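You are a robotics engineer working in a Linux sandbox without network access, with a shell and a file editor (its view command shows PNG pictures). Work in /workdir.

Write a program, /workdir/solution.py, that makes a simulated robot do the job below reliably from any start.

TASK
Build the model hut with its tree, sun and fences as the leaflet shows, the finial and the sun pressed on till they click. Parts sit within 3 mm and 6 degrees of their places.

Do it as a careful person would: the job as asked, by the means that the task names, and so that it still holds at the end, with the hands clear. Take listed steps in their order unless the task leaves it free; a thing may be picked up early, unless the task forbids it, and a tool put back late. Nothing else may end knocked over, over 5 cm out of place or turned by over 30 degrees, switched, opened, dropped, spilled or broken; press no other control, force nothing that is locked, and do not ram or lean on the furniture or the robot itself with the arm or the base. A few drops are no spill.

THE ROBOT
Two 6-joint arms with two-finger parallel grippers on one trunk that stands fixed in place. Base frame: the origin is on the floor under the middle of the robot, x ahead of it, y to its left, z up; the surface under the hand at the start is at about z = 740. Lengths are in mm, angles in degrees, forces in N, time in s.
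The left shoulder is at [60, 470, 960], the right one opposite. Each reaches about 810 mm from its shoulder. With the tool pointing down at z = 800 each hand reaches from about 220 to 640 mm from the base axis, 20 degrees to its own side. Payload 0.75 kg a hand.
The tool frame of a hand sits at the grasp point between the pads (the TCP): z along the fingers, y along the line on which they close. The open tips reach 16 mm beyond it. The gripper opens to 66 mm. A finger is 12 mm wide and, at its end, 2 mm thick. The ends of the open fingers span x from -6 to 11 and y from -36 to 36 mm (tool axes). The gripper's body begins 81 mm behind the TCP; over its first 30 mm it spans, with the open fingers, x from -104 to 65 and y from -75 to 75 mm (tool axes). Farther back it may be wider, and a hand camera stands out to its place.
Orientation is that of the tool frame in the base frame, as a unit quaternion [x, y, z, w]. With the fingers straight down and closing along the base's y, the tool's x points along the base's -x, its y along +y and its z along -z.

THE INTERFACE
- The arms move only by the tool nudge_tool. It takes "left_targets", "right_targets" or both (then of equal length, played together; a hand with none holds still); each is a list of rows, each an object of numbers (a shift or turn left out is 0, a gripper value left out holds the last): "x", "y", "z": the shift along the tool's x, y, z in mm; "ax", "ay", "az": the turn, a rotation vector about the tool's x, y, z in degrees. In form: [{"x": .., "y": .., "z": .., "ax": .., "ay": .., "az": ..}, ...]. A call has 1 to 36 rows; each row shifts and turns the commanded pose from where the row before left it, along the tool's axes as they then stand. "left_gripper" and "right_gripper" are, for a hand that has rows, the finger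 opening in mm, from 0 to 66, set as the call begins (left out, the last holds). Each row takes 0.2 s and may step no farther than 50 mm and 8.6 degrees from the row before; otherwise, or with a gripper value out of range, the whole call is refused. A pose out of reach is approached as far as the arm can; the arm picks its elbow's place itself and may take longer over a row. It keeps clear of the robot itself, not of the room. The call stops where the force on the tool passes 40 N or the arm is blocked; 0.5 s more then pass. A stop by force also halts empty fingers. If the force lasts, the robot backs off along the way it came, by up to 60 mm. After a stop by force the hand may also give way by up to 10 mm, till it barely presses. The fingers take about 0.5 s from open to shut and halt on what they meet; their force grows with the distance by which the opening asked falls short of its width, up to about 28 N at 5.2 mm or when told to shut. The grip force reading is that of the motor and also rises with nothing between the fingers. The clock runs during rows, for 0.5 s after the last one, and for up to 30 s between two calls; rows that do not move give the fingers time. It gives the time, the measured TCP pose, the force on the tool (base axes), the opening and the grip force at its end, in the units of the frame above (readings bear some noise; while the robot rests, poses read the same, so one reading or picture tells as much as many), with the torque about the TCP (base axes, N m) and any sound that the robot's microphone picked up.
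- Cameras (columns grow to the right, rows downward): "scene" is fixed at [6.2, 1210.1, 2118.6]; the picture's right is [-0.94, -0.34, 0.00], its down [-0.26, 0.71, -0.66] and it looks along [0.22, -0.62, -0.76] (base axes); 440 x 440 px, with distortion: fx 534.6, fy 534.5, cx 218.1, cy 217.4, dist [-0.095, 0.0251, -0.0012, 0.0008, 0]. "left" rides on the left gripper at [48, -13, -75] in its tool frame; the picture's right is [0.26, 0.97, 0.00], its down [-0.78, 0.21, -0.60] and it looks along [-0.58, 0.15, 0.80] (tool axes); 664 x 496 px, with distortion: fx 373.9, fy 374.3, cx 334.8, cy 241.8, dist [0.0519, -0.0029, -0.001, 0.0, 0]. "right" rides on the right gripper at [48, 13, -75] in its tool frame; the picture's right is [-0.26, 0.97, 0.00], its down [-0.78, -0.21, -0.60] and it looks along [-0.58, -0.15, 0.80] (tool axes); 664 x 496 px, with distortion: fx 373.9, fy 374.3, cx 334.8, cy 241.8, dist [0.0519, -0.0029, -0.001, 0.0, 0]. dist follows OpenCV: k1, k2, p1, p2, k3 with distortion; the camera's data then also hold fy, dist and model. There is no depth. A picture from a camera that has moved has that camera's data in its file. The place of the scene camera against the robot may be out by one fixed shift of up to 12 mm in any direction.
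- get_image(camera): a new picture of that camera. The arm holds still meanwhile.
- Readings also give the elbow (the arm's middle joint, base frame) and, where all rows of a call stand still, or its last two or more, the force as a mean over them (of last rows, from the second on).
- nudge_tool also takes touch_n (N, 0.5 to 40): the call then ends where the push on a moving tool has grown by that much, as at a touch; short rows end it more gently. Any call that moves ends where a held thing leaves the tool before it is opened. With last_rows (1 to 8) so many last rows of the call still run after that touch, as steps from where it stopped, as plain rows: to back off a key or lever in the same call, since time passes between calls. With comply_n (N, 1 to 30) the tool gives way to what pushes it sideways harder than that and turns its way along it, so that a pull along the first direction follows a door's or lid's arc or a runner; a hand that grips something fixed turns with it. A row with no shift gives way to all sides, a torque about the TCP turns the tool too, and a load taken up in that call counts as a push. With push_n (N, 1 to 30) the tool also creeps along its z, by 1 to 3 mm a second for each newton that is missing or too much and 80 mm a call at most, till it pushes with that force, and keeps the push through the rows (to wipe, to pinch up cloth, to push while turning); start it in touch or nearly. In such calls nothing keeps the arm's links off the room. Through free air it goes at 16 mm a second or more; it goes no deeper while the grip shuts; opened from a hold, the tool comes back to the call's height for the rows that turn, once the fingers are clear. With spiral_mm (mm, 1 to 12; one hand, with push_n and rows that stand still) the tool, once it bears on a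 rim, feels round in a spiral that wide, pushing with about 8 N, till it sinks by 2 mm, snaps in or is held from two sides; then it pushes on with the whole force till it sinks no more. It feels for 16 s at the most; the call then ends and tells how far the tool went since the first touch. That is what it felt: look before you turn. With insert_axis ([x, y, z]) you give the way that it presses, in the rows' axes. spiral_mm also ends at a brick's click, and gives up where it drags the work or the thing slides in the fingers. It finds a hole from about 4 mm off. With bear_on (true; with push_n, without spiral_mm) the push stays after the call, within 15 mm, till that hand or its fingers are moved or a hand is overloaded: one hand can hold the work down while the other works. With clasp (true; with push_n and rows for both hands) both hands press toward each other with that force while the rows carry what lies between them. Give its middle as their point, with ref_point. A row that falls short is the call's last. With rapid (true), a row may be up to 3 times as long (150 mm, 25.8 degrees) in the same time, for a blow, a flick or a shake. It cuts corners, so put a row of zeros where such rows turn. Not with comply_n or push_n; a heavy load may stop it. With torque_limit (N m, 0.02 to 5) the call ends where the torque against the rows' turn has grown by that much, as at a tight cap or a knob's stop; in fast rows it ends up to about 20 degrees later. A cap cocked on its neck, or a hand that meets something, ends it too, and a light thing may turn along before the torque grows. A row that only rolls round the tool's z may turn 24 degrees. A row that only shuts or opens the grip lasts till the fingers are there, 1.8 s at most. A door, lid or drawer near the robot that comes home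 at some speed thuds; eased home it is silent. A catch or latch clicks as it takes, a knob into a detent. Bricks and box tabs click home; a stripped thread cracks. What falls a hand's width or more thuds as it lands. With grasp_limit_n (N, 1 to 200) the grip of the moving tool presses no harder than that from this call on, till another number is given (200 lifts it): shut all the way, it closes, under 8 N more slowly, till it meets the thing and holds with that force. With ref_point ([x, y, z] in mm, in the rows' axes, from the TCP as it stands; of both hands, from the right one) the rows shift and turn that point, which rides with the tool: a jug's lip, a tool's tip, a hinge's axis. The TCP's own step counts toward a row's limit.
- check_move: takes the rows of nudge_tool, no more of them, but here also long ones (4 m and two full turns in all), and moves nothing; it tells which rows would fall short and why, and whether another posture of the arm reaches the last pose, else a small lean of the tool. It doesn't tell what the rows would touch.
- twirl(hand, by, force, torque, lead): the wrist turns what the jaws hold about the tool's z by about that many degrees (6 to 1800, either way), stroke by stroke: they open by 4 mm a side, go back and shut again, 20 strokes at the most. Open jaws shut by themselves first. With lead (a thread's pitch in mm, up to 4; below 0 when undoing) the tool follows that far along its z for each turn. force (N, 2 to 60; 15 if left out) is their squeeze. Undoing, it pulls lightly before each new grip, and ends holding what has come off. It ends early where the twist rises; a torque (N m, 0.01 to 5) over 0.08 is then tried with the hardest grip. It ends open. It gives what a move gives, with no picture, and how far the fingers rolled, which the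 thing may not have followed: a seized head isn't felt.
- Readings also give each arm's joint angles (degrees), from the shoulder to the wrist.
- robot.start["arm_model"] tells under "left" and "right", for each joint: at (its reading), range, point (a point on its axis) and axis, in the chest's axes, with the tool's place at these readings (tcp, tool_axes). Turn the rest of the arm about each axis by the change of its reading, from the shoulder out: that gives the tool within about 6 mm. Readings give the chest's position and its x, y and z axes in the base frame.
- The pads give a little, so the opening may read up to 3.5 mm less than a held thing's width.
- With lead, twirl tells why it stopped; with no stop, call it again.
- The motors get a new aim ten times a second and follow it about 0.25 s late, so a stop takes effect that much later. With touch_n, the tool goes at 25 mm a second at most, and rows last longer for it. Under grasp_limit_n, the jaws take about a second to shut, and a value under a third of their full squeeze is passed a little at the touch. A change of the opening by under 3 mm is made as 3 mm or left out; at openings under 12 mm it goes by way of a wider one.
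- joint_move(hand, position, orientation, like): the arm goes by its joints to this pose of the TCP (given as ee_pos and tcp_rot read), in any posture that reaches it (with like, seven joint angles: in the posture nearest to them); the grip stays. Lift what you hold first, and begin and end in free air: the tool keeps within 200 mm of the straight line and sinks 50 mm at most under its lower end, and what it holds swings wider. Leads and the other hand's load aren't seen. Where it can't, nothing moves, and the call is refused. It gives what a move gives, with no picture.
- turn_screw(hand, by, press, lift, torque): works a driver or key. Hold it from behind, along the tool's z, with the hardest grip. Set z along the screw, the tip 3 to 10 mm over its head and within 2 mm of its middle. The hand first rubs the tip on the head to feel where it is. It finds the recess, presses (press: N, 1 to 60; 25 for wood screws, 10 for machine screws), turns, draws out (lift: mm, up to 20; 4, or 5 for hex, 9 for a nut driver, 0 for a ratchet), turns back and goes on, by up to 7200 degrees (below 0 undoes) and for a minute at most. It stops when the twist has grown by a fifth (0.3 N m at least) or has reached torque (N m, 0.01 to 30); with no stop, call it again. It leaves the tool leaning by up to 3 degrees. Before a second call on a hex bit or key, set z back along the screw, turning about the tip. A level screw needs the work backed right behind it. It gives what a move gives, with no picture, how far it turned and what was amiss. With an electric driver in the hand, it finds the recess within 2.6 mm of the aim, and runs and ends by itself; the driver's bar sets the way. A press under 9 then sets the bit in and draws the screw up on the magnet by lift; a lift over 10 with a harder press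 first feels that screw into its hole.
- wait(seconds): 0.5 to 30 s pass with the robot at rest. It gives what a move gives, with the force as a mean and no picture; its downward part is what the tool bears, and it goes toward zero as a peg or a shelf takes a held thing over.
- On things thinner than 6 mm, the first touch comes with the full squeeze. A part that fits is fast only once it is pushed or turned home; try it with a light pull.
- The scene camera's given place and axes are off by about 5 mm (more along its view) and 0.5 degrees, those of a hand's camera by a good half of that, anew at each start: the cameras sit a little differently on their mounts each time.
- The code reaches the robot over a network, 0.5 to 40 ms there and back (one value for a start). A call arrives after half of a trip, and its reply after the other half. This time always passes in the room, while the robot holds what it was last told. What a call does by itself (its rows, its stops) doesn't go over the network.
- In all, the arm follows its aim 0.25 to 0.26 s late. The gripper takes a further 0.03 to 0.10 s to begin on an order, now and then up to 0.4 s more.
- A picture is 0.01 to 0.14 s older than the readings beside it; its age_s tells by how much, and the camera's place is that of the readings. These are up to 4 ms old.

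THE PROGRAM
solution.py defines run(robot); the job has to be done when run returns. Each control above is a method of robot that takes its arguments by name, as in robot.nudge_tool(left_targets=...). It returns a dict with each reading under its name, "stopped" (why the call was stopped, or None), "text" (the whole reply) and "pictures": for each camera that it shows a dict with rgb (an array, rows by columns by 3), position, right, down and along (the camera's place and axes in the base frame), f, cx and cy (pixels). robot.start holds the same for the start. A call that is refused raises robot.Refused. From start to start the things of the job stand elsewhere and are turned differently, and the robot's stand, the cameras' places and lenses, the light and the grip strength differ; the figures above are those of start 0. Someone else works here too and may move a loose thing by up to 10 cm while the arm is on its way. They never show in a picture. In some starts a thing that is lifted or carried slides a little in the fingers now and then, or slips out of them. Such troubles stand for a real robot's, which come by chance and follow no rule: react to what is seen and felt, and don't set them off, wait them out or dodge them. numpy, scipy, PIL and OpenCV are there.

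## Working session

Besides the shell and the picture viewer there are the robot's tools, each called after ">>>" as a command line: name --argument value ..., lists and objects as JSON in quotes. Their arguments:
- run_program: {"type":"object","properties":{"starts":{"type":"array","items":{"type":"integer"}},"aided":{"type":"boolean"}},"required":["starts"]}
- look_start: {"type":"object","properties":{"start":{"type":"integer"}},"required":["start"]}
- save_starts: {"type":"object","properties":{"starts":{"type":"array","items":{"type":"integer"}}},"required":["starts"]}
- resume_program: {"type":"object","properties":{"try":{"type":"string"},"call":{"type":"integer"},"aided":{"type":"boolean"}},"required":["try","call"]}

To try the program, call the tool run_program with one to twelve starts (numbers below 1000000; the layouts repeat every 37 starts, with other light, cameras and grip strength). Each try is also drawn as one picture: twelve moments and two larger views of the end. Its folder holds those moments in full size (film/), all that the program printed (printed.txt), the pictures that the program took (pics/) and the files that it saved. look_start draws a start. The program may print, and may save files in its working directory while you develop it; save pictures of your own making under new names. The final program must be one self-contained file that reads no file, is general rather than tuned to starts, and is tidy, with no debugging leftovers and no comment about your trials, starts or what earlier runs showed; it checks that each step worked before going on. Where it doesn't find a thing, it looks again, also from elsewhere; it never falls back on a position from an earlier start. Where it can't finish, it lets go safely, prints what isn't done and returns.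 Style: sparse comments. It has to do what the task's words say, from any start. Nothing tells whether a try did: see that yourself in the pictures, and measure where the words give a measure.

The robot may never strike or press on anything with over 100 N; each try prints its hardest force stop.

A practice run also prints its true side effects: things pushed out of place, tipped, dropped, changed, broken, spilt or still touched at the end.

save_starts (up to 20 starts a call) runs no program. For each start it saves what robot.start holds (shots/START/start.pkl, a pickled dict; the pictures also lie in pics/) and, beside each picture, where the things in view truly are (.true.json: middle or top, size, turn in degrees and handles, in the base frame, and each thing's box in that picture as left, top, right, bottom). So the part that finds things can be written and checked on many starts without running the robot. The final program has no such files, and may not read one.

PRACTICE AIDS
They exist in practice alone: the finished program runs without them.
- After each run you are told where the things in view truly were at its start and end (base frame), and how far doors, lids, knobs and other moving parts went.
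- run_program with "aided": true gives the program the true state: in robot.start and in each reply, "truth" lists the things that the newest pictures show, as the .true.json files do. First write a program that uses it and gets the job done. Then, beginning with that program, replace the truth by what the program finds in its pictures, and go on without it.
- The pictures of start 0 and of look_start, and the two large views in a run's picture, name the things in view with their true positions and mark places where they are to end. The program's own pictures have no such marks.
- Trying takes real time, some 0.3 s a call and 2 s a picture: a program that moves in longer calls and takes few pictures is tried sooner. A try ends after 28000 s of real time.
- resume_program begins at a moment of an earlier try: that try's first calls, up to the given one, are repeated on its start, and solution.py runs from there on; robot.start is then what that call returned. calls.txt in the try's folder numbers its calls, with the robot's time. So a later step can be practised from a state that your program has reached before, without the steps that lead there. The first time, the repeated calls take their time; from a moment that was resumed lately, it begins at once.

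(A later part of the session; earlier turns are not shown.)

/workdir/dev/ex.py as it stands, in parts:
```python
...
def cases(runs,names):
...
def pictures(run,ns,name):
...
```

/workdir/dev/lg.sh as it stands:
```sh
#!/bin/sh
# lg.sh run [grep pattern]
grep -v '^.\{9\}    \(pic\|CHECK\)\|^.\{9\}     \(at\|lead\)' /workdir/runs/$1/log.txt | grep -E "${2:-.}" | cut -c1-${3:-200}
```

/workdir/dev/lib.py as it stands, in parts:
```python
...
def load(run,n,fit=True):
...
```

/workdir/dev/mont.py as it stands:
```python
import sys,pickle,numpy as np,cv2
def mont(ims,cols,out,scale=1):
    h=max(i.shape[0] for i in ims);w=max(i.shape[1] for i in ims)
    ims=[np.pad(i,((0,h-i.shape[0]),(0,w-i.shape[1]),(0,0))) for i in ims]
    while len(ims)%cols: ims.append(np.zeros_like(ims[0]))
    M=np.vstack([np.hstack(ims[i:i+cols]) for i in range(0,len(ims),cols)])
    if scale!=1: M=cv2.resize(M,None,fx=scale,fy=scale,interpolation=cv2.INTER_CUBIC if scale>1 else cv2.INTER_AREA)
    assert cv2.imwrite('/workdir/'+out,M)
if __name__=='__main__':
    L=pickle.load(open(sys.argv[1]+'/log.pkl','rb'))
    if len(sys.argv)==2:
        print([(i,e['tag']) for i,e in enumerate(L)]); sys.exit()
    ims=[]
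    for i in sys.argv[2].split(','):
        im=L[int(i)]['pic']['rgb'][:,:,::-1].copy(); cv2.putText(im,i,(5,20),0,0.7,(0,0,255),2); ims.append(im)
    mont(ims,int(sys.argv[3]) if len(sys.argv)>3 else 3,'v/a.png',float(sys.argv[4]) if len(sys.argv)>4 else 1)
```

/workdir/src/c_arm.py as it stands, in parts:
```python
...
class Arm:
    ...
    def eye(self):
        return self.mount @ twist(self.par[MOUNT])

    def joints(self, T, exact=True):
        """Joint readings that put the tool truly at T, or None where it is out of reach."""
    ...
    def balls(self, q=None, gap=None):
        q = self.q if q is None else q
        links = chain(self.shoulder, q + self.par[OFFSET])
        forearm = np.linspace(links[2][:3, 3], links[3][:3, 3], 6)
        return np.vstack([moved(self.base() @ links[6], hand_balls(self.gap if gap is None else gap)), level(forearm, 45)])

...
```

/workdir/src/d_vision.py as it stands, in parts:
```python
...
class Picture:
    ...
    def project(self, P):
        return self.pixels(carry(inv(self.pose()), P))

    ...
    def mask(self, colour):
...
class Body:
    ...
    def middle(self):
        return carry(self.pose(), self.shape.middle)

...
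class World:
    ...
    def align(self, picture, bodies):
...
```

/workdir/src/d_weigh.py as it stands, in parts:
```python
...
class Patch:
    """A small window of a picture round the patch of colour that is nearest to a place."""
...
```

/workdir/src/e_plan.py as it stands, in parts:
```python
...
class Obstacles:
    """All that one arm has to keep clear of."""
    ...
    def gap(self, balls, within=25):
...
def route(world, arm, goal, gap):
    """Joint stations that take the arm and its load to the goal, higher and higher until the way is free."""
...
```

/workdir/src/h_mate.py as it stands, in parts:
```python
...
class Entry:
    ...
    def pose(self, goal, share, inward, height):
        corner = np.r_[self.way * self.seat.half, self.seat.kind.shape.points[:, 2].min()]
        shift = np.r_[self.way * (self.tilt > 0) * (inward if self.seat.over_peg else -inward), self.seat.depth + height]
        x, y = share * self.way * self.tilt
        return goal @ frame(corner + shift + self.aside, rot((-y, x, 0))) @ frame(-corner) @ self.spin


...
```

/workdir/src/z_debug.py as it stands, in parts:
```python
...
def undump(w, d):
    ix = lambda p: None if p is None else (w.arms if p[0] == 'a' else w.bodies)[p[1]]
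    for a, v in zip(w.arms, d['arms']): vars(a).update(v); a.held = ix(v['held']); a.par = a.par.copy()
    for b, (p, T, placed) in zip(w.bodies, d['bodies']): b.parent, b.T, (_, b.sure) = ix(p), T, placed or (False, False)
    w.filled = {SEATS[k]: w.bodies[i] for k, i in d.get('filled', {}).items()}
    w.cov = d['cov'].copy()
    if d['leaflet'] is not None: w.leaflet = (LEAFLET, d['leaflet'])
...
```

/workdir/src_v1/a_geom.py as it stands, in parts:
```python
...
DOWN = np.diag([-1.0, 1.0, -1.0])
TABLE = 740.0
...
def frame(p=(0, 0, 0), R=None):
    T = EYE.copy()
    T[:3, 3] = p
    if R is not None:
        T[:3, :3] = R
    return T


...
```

```bash
cd /workdir && cat > dev/q2.py <<'E'
from lib import *
def state(run,name):
    w=load(run,1,False)[0]; undump(w,pickle.load(open(f'/workdir/runs/{run}/dbg/{name}.state','rb'))); return w
if __name__=='__main__':
  for run,c in (('022_start1',308),('022_start2',366)):
    w=state(run,c)
    for arm in w.arms:
        O=Obstacles(w,arm,[None],floor=TABLE+45); q=arm.joints(frame((300,470*arm.sign,1060),DOWN))
        print(arm.side,arm.q,arm.pose()[:3,3],O.gap(arm.balls()),Obstacles(w,arm,alone=True).gap(arm.balls()),q)
        print([round(O.gap(arm.balls(x)),1) for x in np.linspace(arm.q,q,12)])
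        try: print(np.array(route(w,arm,q,66)))
        except Trouble as e: print(e)
E
python dev/q2.py; dev/lg.sh 022_start1 | sed -n '/^ 27[0-9]/,/^ 309/p' | head -12
```

```text
left [-46.58  45.54  56.52  -4.14  76.53 -55.35] [424.76  58.15 862.82] 9.212003969318369 9.212003969318369 [  2.71 -21.89 112.02  -4.57  88.79  -1.25]
[np.float64(9.2), 25, 25, 25, 25, 25, 25, 25, 25, 25, 25, 25]
[[-46.58  39.54  56.52  -4.14  82.53 -55.35]
 [  2.71 -21.89 112.02  -4.57  88.79  -1.25]]
right [ 83.09  56.93  50.86 -55.77  70.08 131.81] [282.03 111.36 870.54] 16.12949065408452 16.12949065408452 [ -1.43 -21.49 111.73   2.89  88.37  -1.06]
[np.float64(16.1), np.float64(-0.7), np.float64(-40.4), np.float64(-45.1), np.float64(22.8), 25, 25, 25, 25, 25, 25, 25]
no free way
left [-61.03  46.67  56.01   7.03  70.23 -50.66] [359.48 -17.6  857.9 ] 7.671032674381054 7.671032674381054 [  0.08 -22.79 112.76  -0.52  88.43  -0.65]
[np.float64(7.7), 25, 25, 25, 25, 25, 25, 25, 25, 25, 25, 25]
[[-61.03  40.67  56.01   7.03  76.23 -50.66]
 [  0.08 -22.79 112.76  -0.52  88.43  -0.65]]
right [ 27.05  50.33  86.    85.23  76.57 113.78] [427.03 -76.08 859.26] 8.73037756327983 23.52725932604355 [  2.04 -22.59 112.71  -3.84  88.81   3.53]
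[np.float64(8.7), np.float64(21.2), np.float64(16.1), 25, 25, 25, 25, 25, 25, 25, 25, 25]
no free way
 271  315  ENTER pw True [-1.  1.] [3.5 0. ] [ 0.12 -0.78  1.07 -0.35  0.07 -0.11]
 275  319 GAUGE plain wall 0.99 [0.08 0.54 0.05 0.11 0.16 0.11] misfit 0.26 pic 62
 275  319 TAKE plain wall left cost 1.4 lean 0 [ 0.  0. 52.] 6 22 22 from [595.1 341.6 748. ] yaw 87 tilt 0.0 to [425.  57. 766.] pic 63
 286  330  held 5.1 [-0.53  0.03 -1.87  0.78  0.29 -0.07]
 290  345  sight 0.95 hold [ -1.79  -0.12 -57.21] rel [ 3.94 -1.05 99.7   0.94 -4.72 -0.39] seat [ 0.2  -0.01 -0.03] pic 66
 304  362  ENTER pw True [-1.  1.] [3.5 0. ] [ 0.    0.36 -0.09 -0.19 -0.28 -0.24]
 308  366 GAUGE plain wall 0.98 [-0.39  0.5   0.08 -0.08 -0.26  0.01] misfit 0.17 pic 68
 308  366 TAKE door wall left cost 1.4 lean 10 [ 0.  0. 60.] 6 22 22 from [523.  345.8 748. ] yaw 87 tilt 0.0 to [386.  12. 766.] pic 69
 308  366 TROUBLE no free way | route < travel < park < close_on < take < fill pic 68
 309  367 SURVEY 2 pic 69
```

```bash
cd /workdir && cat > dev/q.py <<'E'
from ex import *
ims=[]
for run,ns,name,place in [c for r in ('022_start2','022_start13','022_start14') for c in cases([r],['finial'])[:1]]:
    w,pics,part=pictures(run,ns,name); print([round(w.align(p,[part]).get(part,-1),2) for p in pics])
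    for p in pics:
        P=Patch(w,p,part,place); M=np.c_[np.eye(2),-P.origin]*P.zoom
        im=cv2.warpAffine(p.rgb[:,:,::-1].copy(),M,(100,100)); ims.append(np.hstack([im,np.dstack([P.mask*255,P.filled*128,cv2.warpAffine(p.mask('cream'),M,(100,100))*255]).astype(np.uint8)]))
        u,v=p.project(part.middle()[None])[0].astype(int); print(p.hsv[v,u-30:u+31:5].round(2).T)
mont(ims,3,'v/a.png',2)
E
python dev/q.py
```

```text
[np.float64(0.75), np.float64(0.75), np.float64(0.74)]
[[35.83 36.52 37.18 37.79 38.5  39.21 40.92 41.57 44.04 43.54 39.15 44.33 44.7 ]
 [ 0.34  0.33  0.32  0.31  0.29  0.26  0.22  0.18  0.11  0.05  0.05  0.21  0.23]
 [ 1.44  1.39  1.43  1.48  1.54  1.64  1.72  1.77  1.8   1.8   1.8   1.8   1.8 ]]
[[37.7  37.62 36.1  37.45 39.63 40.1  44.95 41.71 39.92 39.11 43.08 36.83 36.65]
 [ 0.33  0.31  0.28  0.26  0.2   0.12  0.07  0.06  0.05  0.04  0.09  0.36  0.38]
 [ 1.09  1.27  1.48  1.63  1.76  1.82  1.83  1.82  1.83  1.82  1.83  1.72  1.73]]
[[34.4  35.03 33.91 33.19 47.07 43.36 42.29 40.99 39.   37.25 37.1  36.8  36.75]
 [ 0.32  0.31  0.1   0.03  0.1   0.12  0.16  0.22  0.25  0.28  0.3   0.32  0.34]
 [ 1.43  1.41  1.57  1.59  1.59  1.59  1.58  1.54  1.49  1.35  1.21  1.12  0.94]]
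[np.float64(1.0), np.float64(0.8), np.float64(0.77)]
[[ 35.06  35.8   37.32  41.07   3.5  -16.    28.91  43.78  47.66  44.92  41.7   36.34  34.45]
 [  0.36   0.36   0.23   0.13   0.02   0.02   0.04   0.08   0.13   0.18   0.24   0.34   0.37]
 [  1.29   1.16   1.54   1.66   1.66   1.66   1.66   1.66   1.66   1.66   1.65   1.47   1.42]]
[[ 46.2   44.65   9.85 -23.78 -29.7  -16.32  39.27  49.57  43.11  38.79  37.94  38.39  36.69]
 [  0.23   0.23   0.03   0.02   0.02   0.02   0.06   0.12   0.21   0.27   0.3    0.32   0.39]
 [  1.57   1.56   1.57   1.57   1.57   1.57   1.57   1.57   1.57   1.45   1.31   1.16   0.92]]
[[36.27 36.95 41.38 41.62 40.95 38.5  38.35 37.63 35.72 37.39 36.72 37.7  39.47]
 [ 0.36  0.33  0.24  0.23  0.2   0.22  0.21  0.19  0.17  0.19  0.21  0.25  0.28]
 [ 1.78  1.76  1.82  1.82  1.83  1.77  1.76  1.79  1.8   1.8   1.79  1.8   1.84]]
[np.float64(0.95), np.float64(0.88), np.float64(0.82)]
[[35.96 35.38 40.33 42.05  6.07 32.86 44.44 40.76 38.37 36.37 36.19 35.69 36.18]
 [ 0.34  0.35  0.23  0.12  0.04  0.08  0.15  0.21  0.24  0.28  0.31  0.35  0.37]
 [ 1.39  1.38  1.62  1.67  1.67  1.66  1.67  1.63  1.55  1.43  1.27  1.16  1.15]]
[[40.41 38.71 37.34 38.69 39.24 43.79 39.86 40.83 40.02 37.53 39.08 38.92 37.74]
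 [ 0.26  0.27  0.1   0.08  0.08  0.09  0.14  0.19  0.24  0.27  0.3   0.34  0.4 ]
 [ 1.71  1.71  1.74  1.71  1.72  1.72  1.72  1.69  1.61  1.48  1.29  1.1   0.86]]
[[35.27 36.19 40.94 38.83 37.6  39.36 39.2  40.   38.05 41.68 39.46 37.8  37.74]
 [ 0.38  0.32  0.26  0.23  0.23  0.22  0.21  0.18  0.15  0.17  0.22  0.3   0.31]
 [ 1.79  1.86  1.84  1.87  1.88  1.85  1.91  1.93  1.96  1.94  1.93  1.87  1.91]]
```

```bash
cd /workdir; ls; ls src dev; wc -l src/*.py
```

```text
__pycache__
dev
pics
runs
shots
solution.py
src
src_v1
start0
v
dev:
b.sh
ba.py
base0.py
col.py
core0.py
dry.py
ex.py
f1.py
f2.py
f3.py
f4.py
f5.py
f6.py
f7.py
fing.pkl
fing.py
fing2.py
fit.py
fric.py
fric2.py
fric3.py
geo1.pkl
geo1.py
geo2.py
geo2c.pkl
geo3.pkl
geo3.py
kin1.py
lay.py
lg.sh
lib.py
mont.py
q.py
q2.py
q3.py
q4.py
q5.py
q6.py
r2.py
reach.py
rect.py
sub.py
t1.py
t1b.py
t2.py
t3.py
t4.py
v.py
vs.py

src:
a_geom.py
b_parts.py
c_arm.py
d_vision.py
d_weigh.py
e_plan.py
e_site.py
f_look.py
g_hand.py
h_mate.py
i_job.py
t_all.py
t_exp.py
t_ins.py
t_insp.py
t_micro.py
t_res.py
t_survey.py
z_debug.py
   234 src/a_geom.py
   131 src/b_parts.py
   252 src/c_arm.py
   449 src/d_vision.py
   152 src/d_weigh.py
   205 src/e_plan.py
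   157 src/e_site.py
   170 src/f_look.py
   136 src/g_hand.py
   183 src/h_mate.py
    99 src/i_job.py
     0 src/t_all.py
    27 src/t_exp.py
    41 src/t_ins.py
    32 src/t_insp.py
    17 src/t_micro.py
     2 src/t_res.py
    33 src/t_survey.py
   116 src/z_debug.py
  2436 total
```

```bash
cd /workdir; cat src/a_*.py src/b_*.py src/c_*.py
```

```text
"""Builds the model hut. Lengths in mm, angles in degrees, poses as 4 x 4 matrices."""
import itertools
import math

import cv2
import numpy as np
from scipy.spatial import ConvexHull, cKDTree

DEG = math.pi / 180
EYE = np.eye(4)
UP = np.array([0.0, 0.0, 1.0])
DOWN = np.diag([-1.0, 1.0, -1.0])
TABLE = 740.0


class Trouble(Exception):
    pass


# ---------------------------------------------------------------- geometry

def rot(v):
    return cv2.Rodrigues(np.asarray(v, float) * DEG)[0]


def rotvec(R):
    return cv2.Rodrigues(np.ascontiguousarray(R))[0].ravel() / DEG


def rx(a):
    return rot((a, 0, 0))


def ry(a):
    return rot((0, a, 0))


def rz(a):
    return rot((0, 0, a))


def frame(p=(0, 0, 0), R=None):
    T = EYE.copy()
    T[:3, 3] = p
    if R is not None:
        T[:3, :3] = R
    return T


def turn(R):
    return frame(R=R)


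def inv(T):
    return frame(-T[:3, :3].T @ T[:3, 3], T[:3, :3].T)


def twist(v):
    return frame(v[:3], rot(v[3:]))


def untwist(T):
    return np.r_[T[:3, 3], rotvec(T[:3, :3])]


def carry(T, P):
    return np.asarray(P, float) @ T[:3, :3].T + T[:3, 3]


def raised(T, dz):
    return frame((0, 0, dz)) @ T


def blend(A, B, w):
    return A @ twist(w * untwist(inv(A) @ B))


def adjoint(T):
    x, y, z = T[:3, 3] * DEG
    A = np.zeros((6, 6))
    A[:3, :3] = A[3:, 3:] = T[:3, :3]
    A[:3, 3:] = np.array([[0, -z, y], [z, 0, -x], [-y, x, 0]]) @ T[:3, :3]
    return A


def norm(v):
    return np.linalg.norm(v, axis=-1)


def unit(v):
    return v / (np.linalg.norm(v, axis=-1, keepdims=True) + 1e-12)


def angle(a, b):
    return math.acos(np.clip(unit(a) @ unit(b), -1, 1)) / DEG


def heading(v):
    return math.atan2(v[1], v[0]) / DEG


def wrap(a):
    return (a + 180) % 360 - 180


def swing(a, b):
    """The shortest rotation that takes direction a to direction b."""
    axis = np.cross(a, b)
    if norm(axis) < 1e-6:
        axis = np.cross(a, (0.6, 0.8, 0.01))
    return rot(unit(axis) * angle(a, b))


def rect(w, h, x=0, y=0):
    return np.array([[-w, -h], [w, -h], [w, h], [-w, h]]) / 2 + (x, y)


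def span(x0, x1, y0, y1):
    return rect(x1 - x0, y1 - y0, (x0 + x1) / 2, (y0 + y1) / 2)


def circle(r, x=0, y=0, n=40):
    a = np.arange(n) * 2 * np.pi / n
    return np.c_[np.cos(a), np.sin(a)] * r + (x, y)


def level(poly, z):
    return np.c_[poly, np.full(len(poly), z)]


SMOOTH, CREASE, RIM = 0, 1, 2


class Shape:
    """Edges to look for in pictures, and convex blocks that hide and obstruct."""

    def __init__(self, colour, bevel=0.0):
        self.colour, self.bevel = colour, bevel
        self.edges = np.zeros((0, 14))
        self.blocks, self.corners = [], []
        self.cloud = np.zeros((0, 4))

    def add(self, A, B, N1, N2, kind, painted=True, T=EYE):
        n = len(A)
        N1, N2 = (np.broadcast_to(N, (n, 3)) @ T[:3, :3].T for N in (N1, N2))
        A, B = carry(T, A), carry(T, B)
        cuts = np.ceil(norm(B - A) / 40).astype(int)
        i = np.repeat(np.arange(n), cuts)
        k = np.arange(len(i)) - np.repeat(np.cumsum(cuts) - cuts, cuts)
        step = (B - A)[i] / cuts[i, None]
        start = A[i] + k[:, None] * step
        rows = np.c_[start, start + step, N1[i], N2[i], np.broadcast_to(kind, n)[i], np.full(len(i), painted)]
        self.edges = np.vstack([self.edges, rows])
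        return self

    def block(self, P):
        planes = np.unique(ConvexHull(P).equations.round(4), axis=0)
        middle = (P.min(0) + P.max(0)) / 2
        self.blocks.append((planes, middle, norm(P - middle).max()))
        self.corners.append(np.unique(P.round(2), axis=0))
        self.points = np.vstack(self.corners)
        self.middle = (self.points.min(0) + self.points.max(0)) / 2
        self.radius = norm(self.points - self.middle).max()
        grid = np.stack(np.meshgrid(*[np.linspace(a, b, int((b - a) / 14) + 2) for a, b in zip(P.min(0), P.max(0))]), -1).reshape(-1, 3)
        inside = (grid @ planes[:, :3].T + planes[:, 3]).max(1) < 0.1
        self.cloud = np.vstack([self.cloud, level(np.vstack([self.corners[-1], grid[inside]]), 0)])
        return self

    def outline(self, poly, z, up=1, hole=False, painted=True, T=EYE):
        A = level(poly, z)
        B = np.roll(A, -1, 0)
        side = unit(np.cross(B - A, -UP if hole else UP))
        return self.add(A, B, up * UP, side, RIM if hole else CREASE, painted, T)

    def prism(self, poly, z0, z1, bottom=True, top=True, solid=True, T=EYE):
        if top:
            self.outline(poly, z1, T=T)
        if bottom:
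            self.outline(poly, z0, -1, T=T)
        A, B = level(poly, z1), level(poly, z0)
        side = unit(np.cross(np.roll(A, -1, 0) - A, UP))
        before = np.roll(side, 1, 0)
        convex = np.cross(before, side)[:, 2] > 0
        self.add(A[convex], B[convex], before[convex], side[convex], CREASE, T=T)
        return self.block(carry(T, np.r_[A, B])) if solid else self

    def plate(self, outlines, pieces, thickness=6):
        """An upright plate; openings run clockwise, and the convex pieces make up its bulk."""
        upright = turn(rx(90))
        for poly in outlines:
            self.prism(np.array(poly, float), -thickness / 2, thickness / 2, solid=False, T=upright)
        for poly in pieces:
            self.block(carry(upright, np.r_[level(poly, -thickness / 2), level(poly, thickness / 2)]))
        return self

    def lathe(self, profile, sharp=(), painted=True):
        profile = np.array(profile, float)
        n = 96 if profile[:, 0].max() > 40 else 48
        ring = circle(1, n=n)
        between = unit(ring + np.roll(ring, -1, 0))
        V = np.array([level(ring * r, z) for r, z in profile])
        slope = unit(np.diff(profile, axis=0))
        N = np.array([level(between * dz, -dr) for dr, dz in slope])
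        for k in range(len(slope)):
            if abs(slope[k, 1]) > 1e-6:
                self.add(V[k], V[k + 1], N[k], np.roll(N[k], 1, 0), SMOOTH, painted)
            if k:
                self.add(V[k], np.roll(V[k], -1, 0), N[k], N[k - 1], CREASE if k in sharp else SMOOTH, painted)
        return self.block(V[:, ::n // 24].reshape(-1, 3))

    def hides(self, eye, P):
        out = np.zeros(len(P), bool)
        length = norm(P - eye)
        D = (P - eye) / length[:, None]
        for planes, middle, radius in self.blocks:
            t = D @ (middle - eye)
            i = np.flatnonzero(((middle - eye) @ (middle - eye) - t * t < radius ** 2) & (t - radius < length))
            if len(i):
                rate = D[i] @ planes[:, :3].T
                t = -(planes[:, :3] @ eye + planes[:, 3] + 0.3) / np.where(np.abs(rate) < 1e-9, 1e-9, rate)
                enter, leave = np.where(rate < 0, t, -1e9).max(1), np.where(rate >= 0, t, 1e9).min(1)
                out[i] |= (enter < leave) & (enter < length[i] - 1) & (leave > 0)
        return out

    def distance(self, balls, within=40):
        """Least gap between the shape and balls given as rows of x, y, z, radius."""
        least = within
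        for planes, middle, radius in self.blocks:
            near = balls[norm(balls[:, :3] - middle) - balls[:, 3] < radius + least]
            if len(near):
                least = min(least, ((near[:, :3] @ planes[:, :3].T + planes[:, 3]).max(1) - near[:, 3]).min())
        return least


# ---------------------------------------------------------------- the kit

HUT = np.array([-22.0, 18.0])
POLE_AT, TREE_AT = (-128, 72), (108, 40)


def cap(r, z0, z1, n=6):
    centre = (z1 ** 2 - r ** 2 - z0 ** 2) / (2 * (z1 - z0))
    radius = math.hypot(r, z0 - centre)
    a = np.linspace(math.asin((z0 - centre) / radius), np.pi / 2, n)
    return list(np.c_[radius * np.cos(a), centre + radius * np.sin(a)])


def peg(r, z0, z1, bevel=1.0):
    return [(r, z0), (r, z1 - bevel), (r - bevel, z1), (0, z1)]


def lawn_shape():
    shape = Shape('lawn').prism(rect(300, 200), -26, 0, bottom=False)
    for a in (-1, 1):
        for b in (-1, 1):
            shape.outline(rect(20.8, 20.8, *(HUT + (42 * a, 42 * b))), 0, hole=True)
        shape.outline(rect(62.8, 6.8, HUT[0] + 56 * a, -80), 0, hole=True)
    shape.outline(circle(6.4, *POLE_AT), 0, hole=True).outline(circle(9.4, *TREE_AT), 0, hole=True)
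    path = np.array([(21.3, -98.2), (12.7, -60.3), (10.3, -27.9)])
    return shape.outline(np.r_[path, path[::-1] * (-1, 1)] + (HUT[0], 0), 0.2)


def post_shape():
    h, g, d = 10, 3.6, 4.9
    outline = [(-h, -h), (-g, -h), (-g, -d), (g, -d), (g, -h), (h, -h), (h, -g), (d, -g), (d, g), (h, g), (h, h), (-h, h)]
    return Shape('brown', 0.4).prism(np.array(outline), 12, 82, bottom=False).prism(rect(2 * h, 2 * h), 0, 12, top=False)


def wall_shape(half=0, sill=0, lintel=0, w=36.4, h=69.3, t=6, bevel=1.0):
    outlines, pieces = [span(-w, w, 0, h)], [span(-w, w, lintel, h)]
    if half:
        pieces += [span(-w, -half, 0, h), span(half, w, 0, h)]
        opening = span(-half, half, sill, lintel)[[0, 3, 2, 1]]
        if sill:
            outlines.append(opening)
            pieces.append(span(-w, w, 0, sill))
        else:
            outlines = [np.r_[opening, outlines[0][[1, 2, 3, 0]]]]
    return Shape('yellow', bevel).plate(outlines, pieces, t)


def fence_shape():
    pickets = [np.array([(5.5, 14), (5.5, 39.5), (0, 45), (-5.5, 39.5), (-5.5, 14)]) + (x, 0) for x in (25.5, 8.5, -8.5, -25.5)]
    outline = np.vstack([[(-31, 0), (31, 0)], np.vstack(pickets)[1:-1]])
    return Shape('white', 0.3).plate([outline], pickets + [span(-31, 31, 0, 14), span(-31, 31, 29, 34)])


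def turned(colour, profile, sharp=(), bore=0):
    shape = Shape(colour).lathe(profile, sharp)
    return shape.outline(circle(bore), 0, -1, hole=True) if bore else shape


class Kind:
    """turns: how many ways round it looks the same (0 for all); holds: height, direction and width of each grip;
    seen: the support that a picture must give it; hollow: only its hole tells which way up it lies."""

    def __init__(self, name, shape, turns, holds=(), seen=0.55, hollow=False):
        self.name, self.shape, self.turns, self.holds, self.seen, self.hollow = name, shape, turns, holds, seen, hollow
        self.spins = [turn(rz(a)) for a in range(0, 360, 360 // turns if turns else 15)]


LEAFLET = Shape('white').block(np.vstack([level(rect(200, 440, 98), 0), level(rect(50, 440, 173), 262)]))
WALL_HOLDS = [(52, 0, 6), (60, 0, 6)]
LAWN = Kind('lawn', lawn_shape(), 1, seen=0.72)
TRAY = Kind('tray', Shape('wood').prism(rect(300, 250), -18, 0, bottom=False), 2)
POST = Kind('post', post_shape(), 1, [(z, a, 20) for z in (50, 62, 72) for a in (0, 90, 180, 270)])
PLAIN_WALL = Kind('plain wall', wall_shape(), 2, WALL_HOLDS)
DOOR_WALL = Kind('door wall', wall_shape(12, 0, 41.5), 2, WALL_HOLDS[1:])
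WINDOW_WALL = Kind('window wall', wall_shape(13.2, 20.6, 48.2), 2, WALL_HOLDS[1:])
FENCE = Kind('fence', fence_shape(), 2, [(30, 0, 6, x) for x in (-8.5, 8.5)] + [(35, 0, 6, x) for x in (-25.5, 25.5)] + [(31, 90, 62)])
LARGE_ROOF = Kind('large roof', turned('red', [(0, 0), (76, 0), (71.4, 20.5), (0, 20.5)], (1, 2)).lathe(peg(18.4, 20.5, 36.5), (2,))
                  .lathe([(0, -7.5), (38.5, -7.5), (38.5, 0)], (1,)),
                  0, [(34.5, 0, 37)])
MEDIUM_ROOF = Kind('medium roof', turned('red', [(0, 0), (70.1, 0), (70.6, 1.3), (52.4, 22.8), (0, 22.8)], (1, 3), 18.7)
                   .lathe(peg(11.65, 22.8, 37.1), (2,)), 0, [(35, 0, 23)])
SMALL_ROOF = Kind('small roof', turned('red', [(0, 0), (51.2, 0), (51.5, 1), (47.1, 5), (40.5, 10), (32.3, 14), (23, 17), (10, 19.5), (0, 20)], (1,), 12.4)
                  .lathe(peg(6.2, 19.5, 34.9), (2,)), 0, [(33, 0, 12)])
FINIAL = Kind('finial', turned('cream', [(0, 0), (10.8, 0), (12, 0.9), (12, 13.9), (7.6, 22), (0, 27)], (1,), 6.7),
              0, [(15, 0, 24)], hollow=True)
POLE = Kind('pole', turned('blue', [(0, 0), (5.4, 0), (6, 0.6), (6, 139), (0, 139)], (3,)).lathe(peg(3.5, 139, 151), painted=False),
            0, [(70, 0, 12), (95, 0, 12), (120, 0, 12)])
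TRUNK = Kind('trunk', turned('brown', [(0, 0), (8.4, 0), (9, 0.6), (9, 74.2), (0, 74.2)], (3,)).lathe(peg(5, 74.2, 111), painted=False),
             0, [(55, 0, 18), (65, 0, 18)])
LARGE_CROWN = Kind('large crown', turned('leaf', [(0, 0), (19, 0), (26.4, 2), (27.8, 8), (27.8, 14), (26.7, 20.7), (5.8, 22), (0, 22)], (5,), 5.3)
                   .outline(circle(5.3), 22, hole=True), 0, [(14, 0, 55)])
SMALL_CROWN = Kind('small crown', turned('leaf', [(0, 0), (17, 0), (20, 1.7), (21, 4.5), (21, 13.5), (17.2, 21.7), (8.1, 26.6), (0, 27.3)], (), 5.35),
                   0, [(13, 0, 42)], hollow=True)
SUN = Kind('sun', turned('orange', [(0, 0)] + cap(10.5, 0, 30.3, 14), (1,), 3.9), 0, [(13.3, 0, 34)], hollow=True)

# Where the kit's trays keep each part: kind, tray, place on the tray, yaw.
PACKING = ([(POST, 'left', (-108, y, -10), 0) for y in (-84, -28, 28, 84)]
           + [(PLAIN_WALL, 'left', (105, y, -10), 90) for y in (-55, 55)]
           + [(DOOR_WALL, 'left', (30, 55, -10), 90), (WINDOW_WALL, 'left', (30, -55, -10), 90)]
           + [(FENCE, 'left', (-42, y, -10), 90) for y in (-55, 55)]
           + [(POLE, 'left', (67.5, 0, -12), 0), (SUN, 'left', (-4, 0, 0), 0),
              (LARGE_ROOF, 'right', (74.6, 46.6, 0), 0), (MEDIUM_ROOF, 'right', (-79.9, 54.6, 0), 0),
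              (SMALL_ROOF, 'right', (-97.4, -73.4, 0), 0), (FINIAL, 'right', (-7.6, -51.7, 0), 0),
              (TRUNK, 'right', (-7.6, -99.9, -12), 0), (LARGE_CROWN, 'right', (50.5, -87.9, 0), 0),
              (SMALL_CROWN, 'right', (110, -88, 0), 0)])


class Seat:
    """A part's place on the lawn. depth: how far it slides in; on: the seats that carry it;
    half and tilt: the half size of the face that goes first, and how to tip it along x and y so that one corner leads."""

    def __init__(self, kind, at, z, yaw, depth, half, tilt, on=()):
        self.kind, self.T, self.depth, self.on = kind, frame((*at, z), rz(yaw)), depth, on
        self.half, self.tilt = np.broadcast_to(half, 2), np.broadcast_to(tilt, 2)
        self.over_peg = len(on) == 1
        self.clicks = kind in (FINIAL, SUN)


# In the order of the leaflet's steps.
SEATS = ([Seat(POST, HUT + at, -12, yaw, 12, 10, 7) for at, yaw in (((-42, 42), 0), ((42, 42), -90), ((-42, -42), 90), ((42, -42), 180))]
         + [Seat(kind, HUT + at, 0, yaw, 70, (36.4, 3), (3.5, 0), on) for kind, at, yaw, on in (
             (PLAIN_WALL, (0, 42), 0, (0, 1)), (PLAIN_WALL, (-42, 0), 90, (0, 2)),
             (DOOR_WALL, (0, -42), 0, (2, 3)), (WINDOW_WALL, (42, 0), 90, (1, 3)))]
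         + [Seat(LARGE_ROOF, HUT, 70, 0, 6.8, 38.5, 0, (4, 5, 6, 7)),
            Seat(MEDIUM_ROOF, HUT, 90.5, 0, 16, 18.4, 0, (8,)),
            Seat(SMALL_ROOF, HUT, 113.3, 0, 14.3, 11.7, 0, (9,)),
            Seat(FINIAL, HUT, 132.5, 0, 15.7, 6.2, 0, (10,)),
            Seat(POLE, POLE_AT, -12, 0, 12, 6, 10), Seat(TRUNK, TREE_AT, -12, 0, 12, 9, 9),
            Seat(LARGE_CROWN, TREE_AT, 62.2, 0, 36.8, 5, 0, (13,)), Seat(SMALL_CROWN, TREE_AT, 84.2, 0, 14.8, 5, 0, (13,)),
            Seat(SUN, POLE_AT, 127, 0, 12, 3.5, 0, (12,))]
         + [Seat(FENCE, (HUT[0] + x, -80), -10, 0, 10, (31, 3), (2.5, 12)) for x in (56, -56)])
# ---------------------------------------------------------------- arms

LINKS = [((0, 0, 0), 2), ((0, 0, 0), 1), ((59.55, 0, 300), 1), ((0, 0, 300), 2), ((0, 0, 0), 1), ((0, 0, 0), 2)]
HAND_LENGTH = 199.75
JOINT_LOW = np.array([-150, -60, 18, -165, 12, -171])
JOINT_HIGH = np.array([150, 67, 165, 165, 121, 171])
STRETCH = 594
# Friction lets a joint rest anywhere in a band round its command.
BAND = np.array([0.33, 2.0, 0.85, 0.28, 0.45, 0.33])
BAND_MIDDLE = np.array([0, 0.5, 0, 0, 0.15, 0])
STIFFNESS = np.array([150, 265, 227, 78, 37, 10]) * DEG
OFFSET, SAG, BASE, TIP, DRIFT, MOUNT = (slice(*s) for s in ((0, 6), (6, 10), (10, 16), (16, 22), (22, 28), (28, 34)))
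ARM_SIGMA = np.r_[[2.5] * 6, 0.1, 0.2, 0.8, 0.8, [6] * 3, [0.5] * 3, [0.4] * 3, [0.2] * 3,
                  [0.3] * 3, [0.1] * 3, [2.6] * 3, [0.35] * 3]
FINGER_TIP = 16.41


def chain(shoulder, q):
    T, out = frame(shoulder), []
    for (offset, axis), a in zip(LINKS, q):
        c, s = math.cos(a * DEG), math.sin(a * DEG)
        T = T @ frame(offset, ((c, -s, 0), (s, c, 0), (0, 0, 1)) if axis == 2 else ((c, 0, s), (0, 1, 0), (-s, 0, c)))
        out.append(T)
    return out + [T @ frame((0, 0, HAND_LENGTH))]


def solve(shoulder, T):
    x, y, z = T[:3, 3] - HAND_LENGTH * T[:3, 2] - shoulder
    r = math.hypot(x, y)
    bend = math.acos(min(1, max(-1, (r * r + z * z - 305.85 ** 2 - 300 ** 2) / (2 * 305.85 * 300))))
    lean = math.atan2(r, z) - math.atan2(300 * math.sin(bend), 305.85 + 300 * math.cos(bend))
    waist = math.atan2(y, x)
    c, s, cp, sp = math.cos(waist), math.sin(waist), math.cos(lean + bend), math.sin(lean + bend)
    W = np.array([[c * cp, s * cp, -sp], [-s, c, 0], [c * sp, s * sp, cp]]) @ T[:3, :3]
    wrist = math.atan2(W[1, 2], W[0, 2]), math.acos(min(1, max(-1, W[2, 2]))), math.atan2(W[2, 1], -W[2, 0])
    return np.array([waist, lean, bend, *wrist]) / DEG + (0, -11.227, 11.227, 0, 0, 0)


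def joint_twists(links):
    axes = np.array([T[:3, axis] for T, (_, axis) in zip(links, LINKS)])
    return np.c_[np.cross([T[:3, 3] for T in links[:6]], axes) * DEG, axes].T


def weight_torques(links):
    masses = [(1.0, links[2][:3, 3], 1), (0.8, links[3][:3, 3], 2), (0.6, carry(links[6], (0, 0, -110)), 4)]
    J = joint_twists(links) / DEG
    return np.array([sum(-0.01 * m * (J[2, j] + np.cross(J[3:, j], p * DEG)[2]) for m, p, last in masses if j <= last)
                     for j in range(1, 5)])


def finger_section(depth):
    """Extent in x and y of a finger, measured from its pad, this far behind its tip."""
    knuckle = np.interp(depth, (42, 56, 72, 82), (0, 8, 5, 0))
    return (max(-1.35 - 0.359 * depth, -27), min(8.33 + 0.207 * depth + knuckle, 28), min(2.69 + 0.415 * depth, 24))


def finger_shape(side):
    shape = Shape('black')

    def at(x, y, depth):
        return np.array([[x, side * y, FINGER_TIP - depth]])

    lines = [(at(9.16, 4.35, 4), at(15.78, 17.63, 36), (0.5, 0.5 * side, 0.7)),
             (at(6.8, 0, 0), at(0.15, 0, 0), (0, -0.7 * side, 0.7)),
             (at(-2.79, 0.4, 4), at(-22.89, 5.94, 60), (-0.7, -0.7 * side, 0))]
    facing = np.array([9, 0, -9])
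    for A, B, outward in lines:
        shape.add(A, B, outward + facing, outward - facing, SMOOTH)
    for depths in ((-0.6, 42), (42, 56, 75)):
        corners = []
        for d in depths:
            x0, x1, thick = finger_section(d)
            corners += [at(x, y, d) for x in (x0 - 0.8, x1 + 0.8) for y in (0.1 * d - 0.2, thick + 0.8)]
        shape.block(np.vstack(corners))
    return shape


def finger_balls():
    balls = []
    for d in (1, 4, 8, 13, 19, 26, 34, 43, 53, 64, 76, 88):
        x0, x1, thick = finger_section(d)
        r = min(thick / 2, 5)
        for x in np.linspace(x0 + r, x1 - r, 3 if d < 30 else 5):
            balls += [(x, y, FINGER_TIP - d, r) for y in ((r,) if d < 10 else (r + 0.05 * d, thick - r))]
    return np.array(balls)


PALM = (Shape('black').block(np.vstack([level(rect(56, 160), z) for z in (-62, -200)]))
        .block(np.vstack([level(rect(46, 50, 52), z) for z in (-60, -105)])))
FINGERS = {side: finger_shape(side) for side in (-1, 1)}
FINGER_BALLS = finger_balls()
BODY_BALLS = np.array([(x, y, z, 12) for x in (-13, 13) for y in np.linspace(-65, 65, 10) for z in (-92, -110)]
                      + [(54, y, -84, 15) for y in (-13, 13)] + [(34, 0, -94, 14), (-45, 0, -122, 20)]
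                      + [(-82, y, z, 24) for y in (-10, 10) for z in (-112, -130)]
                      + [(0, 0, z, 38) for z in (-135, -165, -200)], float) + (0, 0, 0, 4)


def hand_balls(gap):
    finger = FINGER_BALLS + (0, gap / 2, 0, 0)
    return np.vstack([finger, finger * (1, -1, 1, 1), BODY_BALLS])


def moved(T, balls):
    return np.c_[carry(T, balls[:, :3]), balls[:, 3]]


class Arm:
    """One arm: its readings, its command, and the model that turns readings into the true pose."""

    def __init__(self, side, robot, at):
        self.side, self.robot, self.at = side, robot, at
        self.sign = 1 if side == 'left' else -1
        self.shoulder = np.array([60.0, 470 * self.sign, 960])
        self.par = np.zeros(len(ARM_SIGMA))
        self.note(robot.start)
        self.command = self.reading
        self.mount = inv(self.reading) @ camera_pose(robot.start['pictures'][side])
        self.band_middle, self.band_side = BAND_MIDDLE.copy(), np.zeros(6)
        self.seen_from, self.held, self.held_width, self.opening, self.other = self.q, None, 0, 66, None
        self.balance, self.taken_from = np.ones(3, np.float32), None

    def note(self, reply):
        x, y, z, w = unit(np.array(reply[self.side + '_tcp_rot'], float))
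        self.reading = frame(reply[self.side + '_ee_pos'],
                             rot(unit(np.array([x, y, z])) * 2 * math.atan2(math.hypot(x, y, z), w) / DEG))
        self.q = solve(self.shoulder, self.reading)
        self.gap = reply[self.side + '_finger_gap']
        self.reply = reply

    def base(self):
        return frame(self.shoulder) @ twist(self.par[BASE]) @ frame(-self.shoulder)

    def error(self, q):
        load = weight_torques(chain(self.shoulder, q))
        return self.par[OFFSET] + np.r_[0, self.par[SAG] * load, 0], load

    def pose(self, q=None):
        q = self.q if q is None else q
        return self.base() @ chain(self.shoulder, q + self.error(q)[0])[6] @ twist(self.par[TIP] + self.par[DRIFT])

    def jacobian(self, size, q=None):
        q = self.q if q is None else q
        error, load = self.error(q)
        links = chain(self.shoulder, q + error)
        J = np.zeros((6, len(self.par)))
        J[:, OFFSET] = adjoint(self.base()) @ joint_twists(links)
        J[:, SAG] = J[:, 1:5] * load
        J[:, BASE] = adjoint(frame(self.shoulder))
        J[:, TIP] = J[:, DRIFT] = adjoint(self.base() @ links[6])
        full = np.zeros((6, size))
        full[:, self.at] = J
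        return full

    def eye(self):
        return self.mount @ twist(self.par[MOUNT])

    def joints(self, T, exact=True):
        """Joint readings that put the tool truly at T, or None where it is out of reach."""
        T = inv(self.base()) @ T @ inv(twist(self.par[TIP] + self.par[DRIFT]))
        if norm(T[:3, 3] - HAND_LENGTH * T[:3, 2] - self.shoulder) > STRETCH + 7 * exact:
            return None
        true = solve(self.shoulder, T)
        q = true - self.par[OFFSET]
        if exact:
            q = true - self.error(q)[0]
        return q if (q > JOINT_LOW - 2 * exact).all() and (q < JOINT_HIGH + 2 * exact).all() else None

    def balls(self, q=None, gap=None):
        q = self.q if q is None else q
        links = chain(self.shoulder, q + self.par[OFFSET])
        forearm = np.linspace(links[2][:3, 3], links[3][:3, 3], 6)
        return np.vstack([moved(self.base() @ links[6], hand_balls(self.gap if gap is None else gap)), level(forearm, 45)])

    def laden_balls(self, q=None, gap=None):
        balls = self.balls(q, gap)
        return np.vstack([balls, moved(self.pose(q) @ self.held.T, self.held.shape.cloud)]) if self.held else balls

    def shapes(self):
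        T = self.pose()
        return [(FINGERS[side], T @ frame((0, side * self.gap / 2, 0))) for side in (-1, 1)] + [(PALM, T)]

    def send(self, poses, gap=None, rest=0, **options):
        rows, last = [], self.command
        for T in poses:
            step = untwist(inv(last) @ T)
            n = int(max(norm(step[:3]) / 49, norm(step[3:]) / 8.5)) + 1
            for A, B in itertools.pairwise([blend(last, T, k / n) for k in range(n + 1)]):
                rows.append(dict(zip(('x', 'y', 'z', 'ax', 'ay', 'az'), map(float, untwist(inv(A) @ B)))))
            last = T
        rows += [{'x': 0.0}] * rest
        if gap is not None:
            self.opening = options[self.side + '_gripper'] = float(np.clip(gap, 0, 66))
        for k in range(0, len(rows), 36):
            self.note(self.robot.nudge_tool(**{self.side + '_targets': rows[k:k + 36]}, **options))
            self.other.note(self.reply)
            if self.reply['stopped'] or 'out of reach' in self.reply['text']:
                self.command, self.band_side = self.reading, np.zeros(6)
                return False
        self.command = last
        return True

    def lead_for(self, force):
        """How far the commands must lead the joints for the tool to push with this force."""
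        links = chain(self.shoulder, self.q)
        return (adjoint(frame(-links[6][:3, 3])) @ joint_twists(links))[:3].T @ force / DEG / 1000 / STIFFNESS

    def follow(self, path, lead=None, **options):
        """Goes through joint positions, leading each joint across its friction band; lead is for moves in touch."""
        poses, q = [], self.q
        for target in path:
            self.band_side = np.clip(self.band_side + (target - q) / 0.06, -1, 1)
            q = target
            aim = q - self.band_middle + self.band_side * BAND / 2 + (0 if lead is None else lead)
            aim[2] = max(aim[2], 16)
            poses.append(chain(self.shoulder, aim)[6])
        done = self.send(poses, **options)
        if done and lead is None:
            self.band_middle = np.clip(self.band_middle + 0.7 * (self.q - q), BAND_MIDDLE - 2, BAND_MIDDLE + 2)
        return done

    def trace(self, poses, **options):
        path = [self.joints(T) for T in poses]
        if path[-1] is None:
            raise Trouble('out of reach')
        return self.follow([q for q in path if q is not None], **options)

    def line(self, T, step=12, **options):
        A = self.pose()
        way = untwist(inv(A) @ T)
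        n = int(max(norm(way[:3]) / step, norm(way[3:]) / 5)) + 1
        return self.trace([blend(A, T, k / n) for k in range(1, n + 1)], **options)

    def sweep(self, stations, **options):
        path, q = [], self.q
        for target in stations:
            way = untwist(inv(chain(self.shoulder, q)[6]) @ chain(self.shoulder, target)[6])
            pace = 28 if self.held else 36
            n = int(max(norm(way[:3]) / pace, norm(way[3:]) / 7, np.abs(target - q).max() / 7.5)) + 2
            shares = np.cumsum(np.r_[0.5, np.ones(n - 1), 0.4])
            path += [q + (target - q) * w for w in shares / shares[-1]]
            q = target
        return self.follow(path, **options)

    def grip(self, gap, rest=3):
        return self.send([], gap, rest)


def camera_pose(picture):
    U, _, V = np.linalg.svd(np.c_[picture['right'], picture['down'], picture['along']])
    return frame(picture['position'], U @ V)
```

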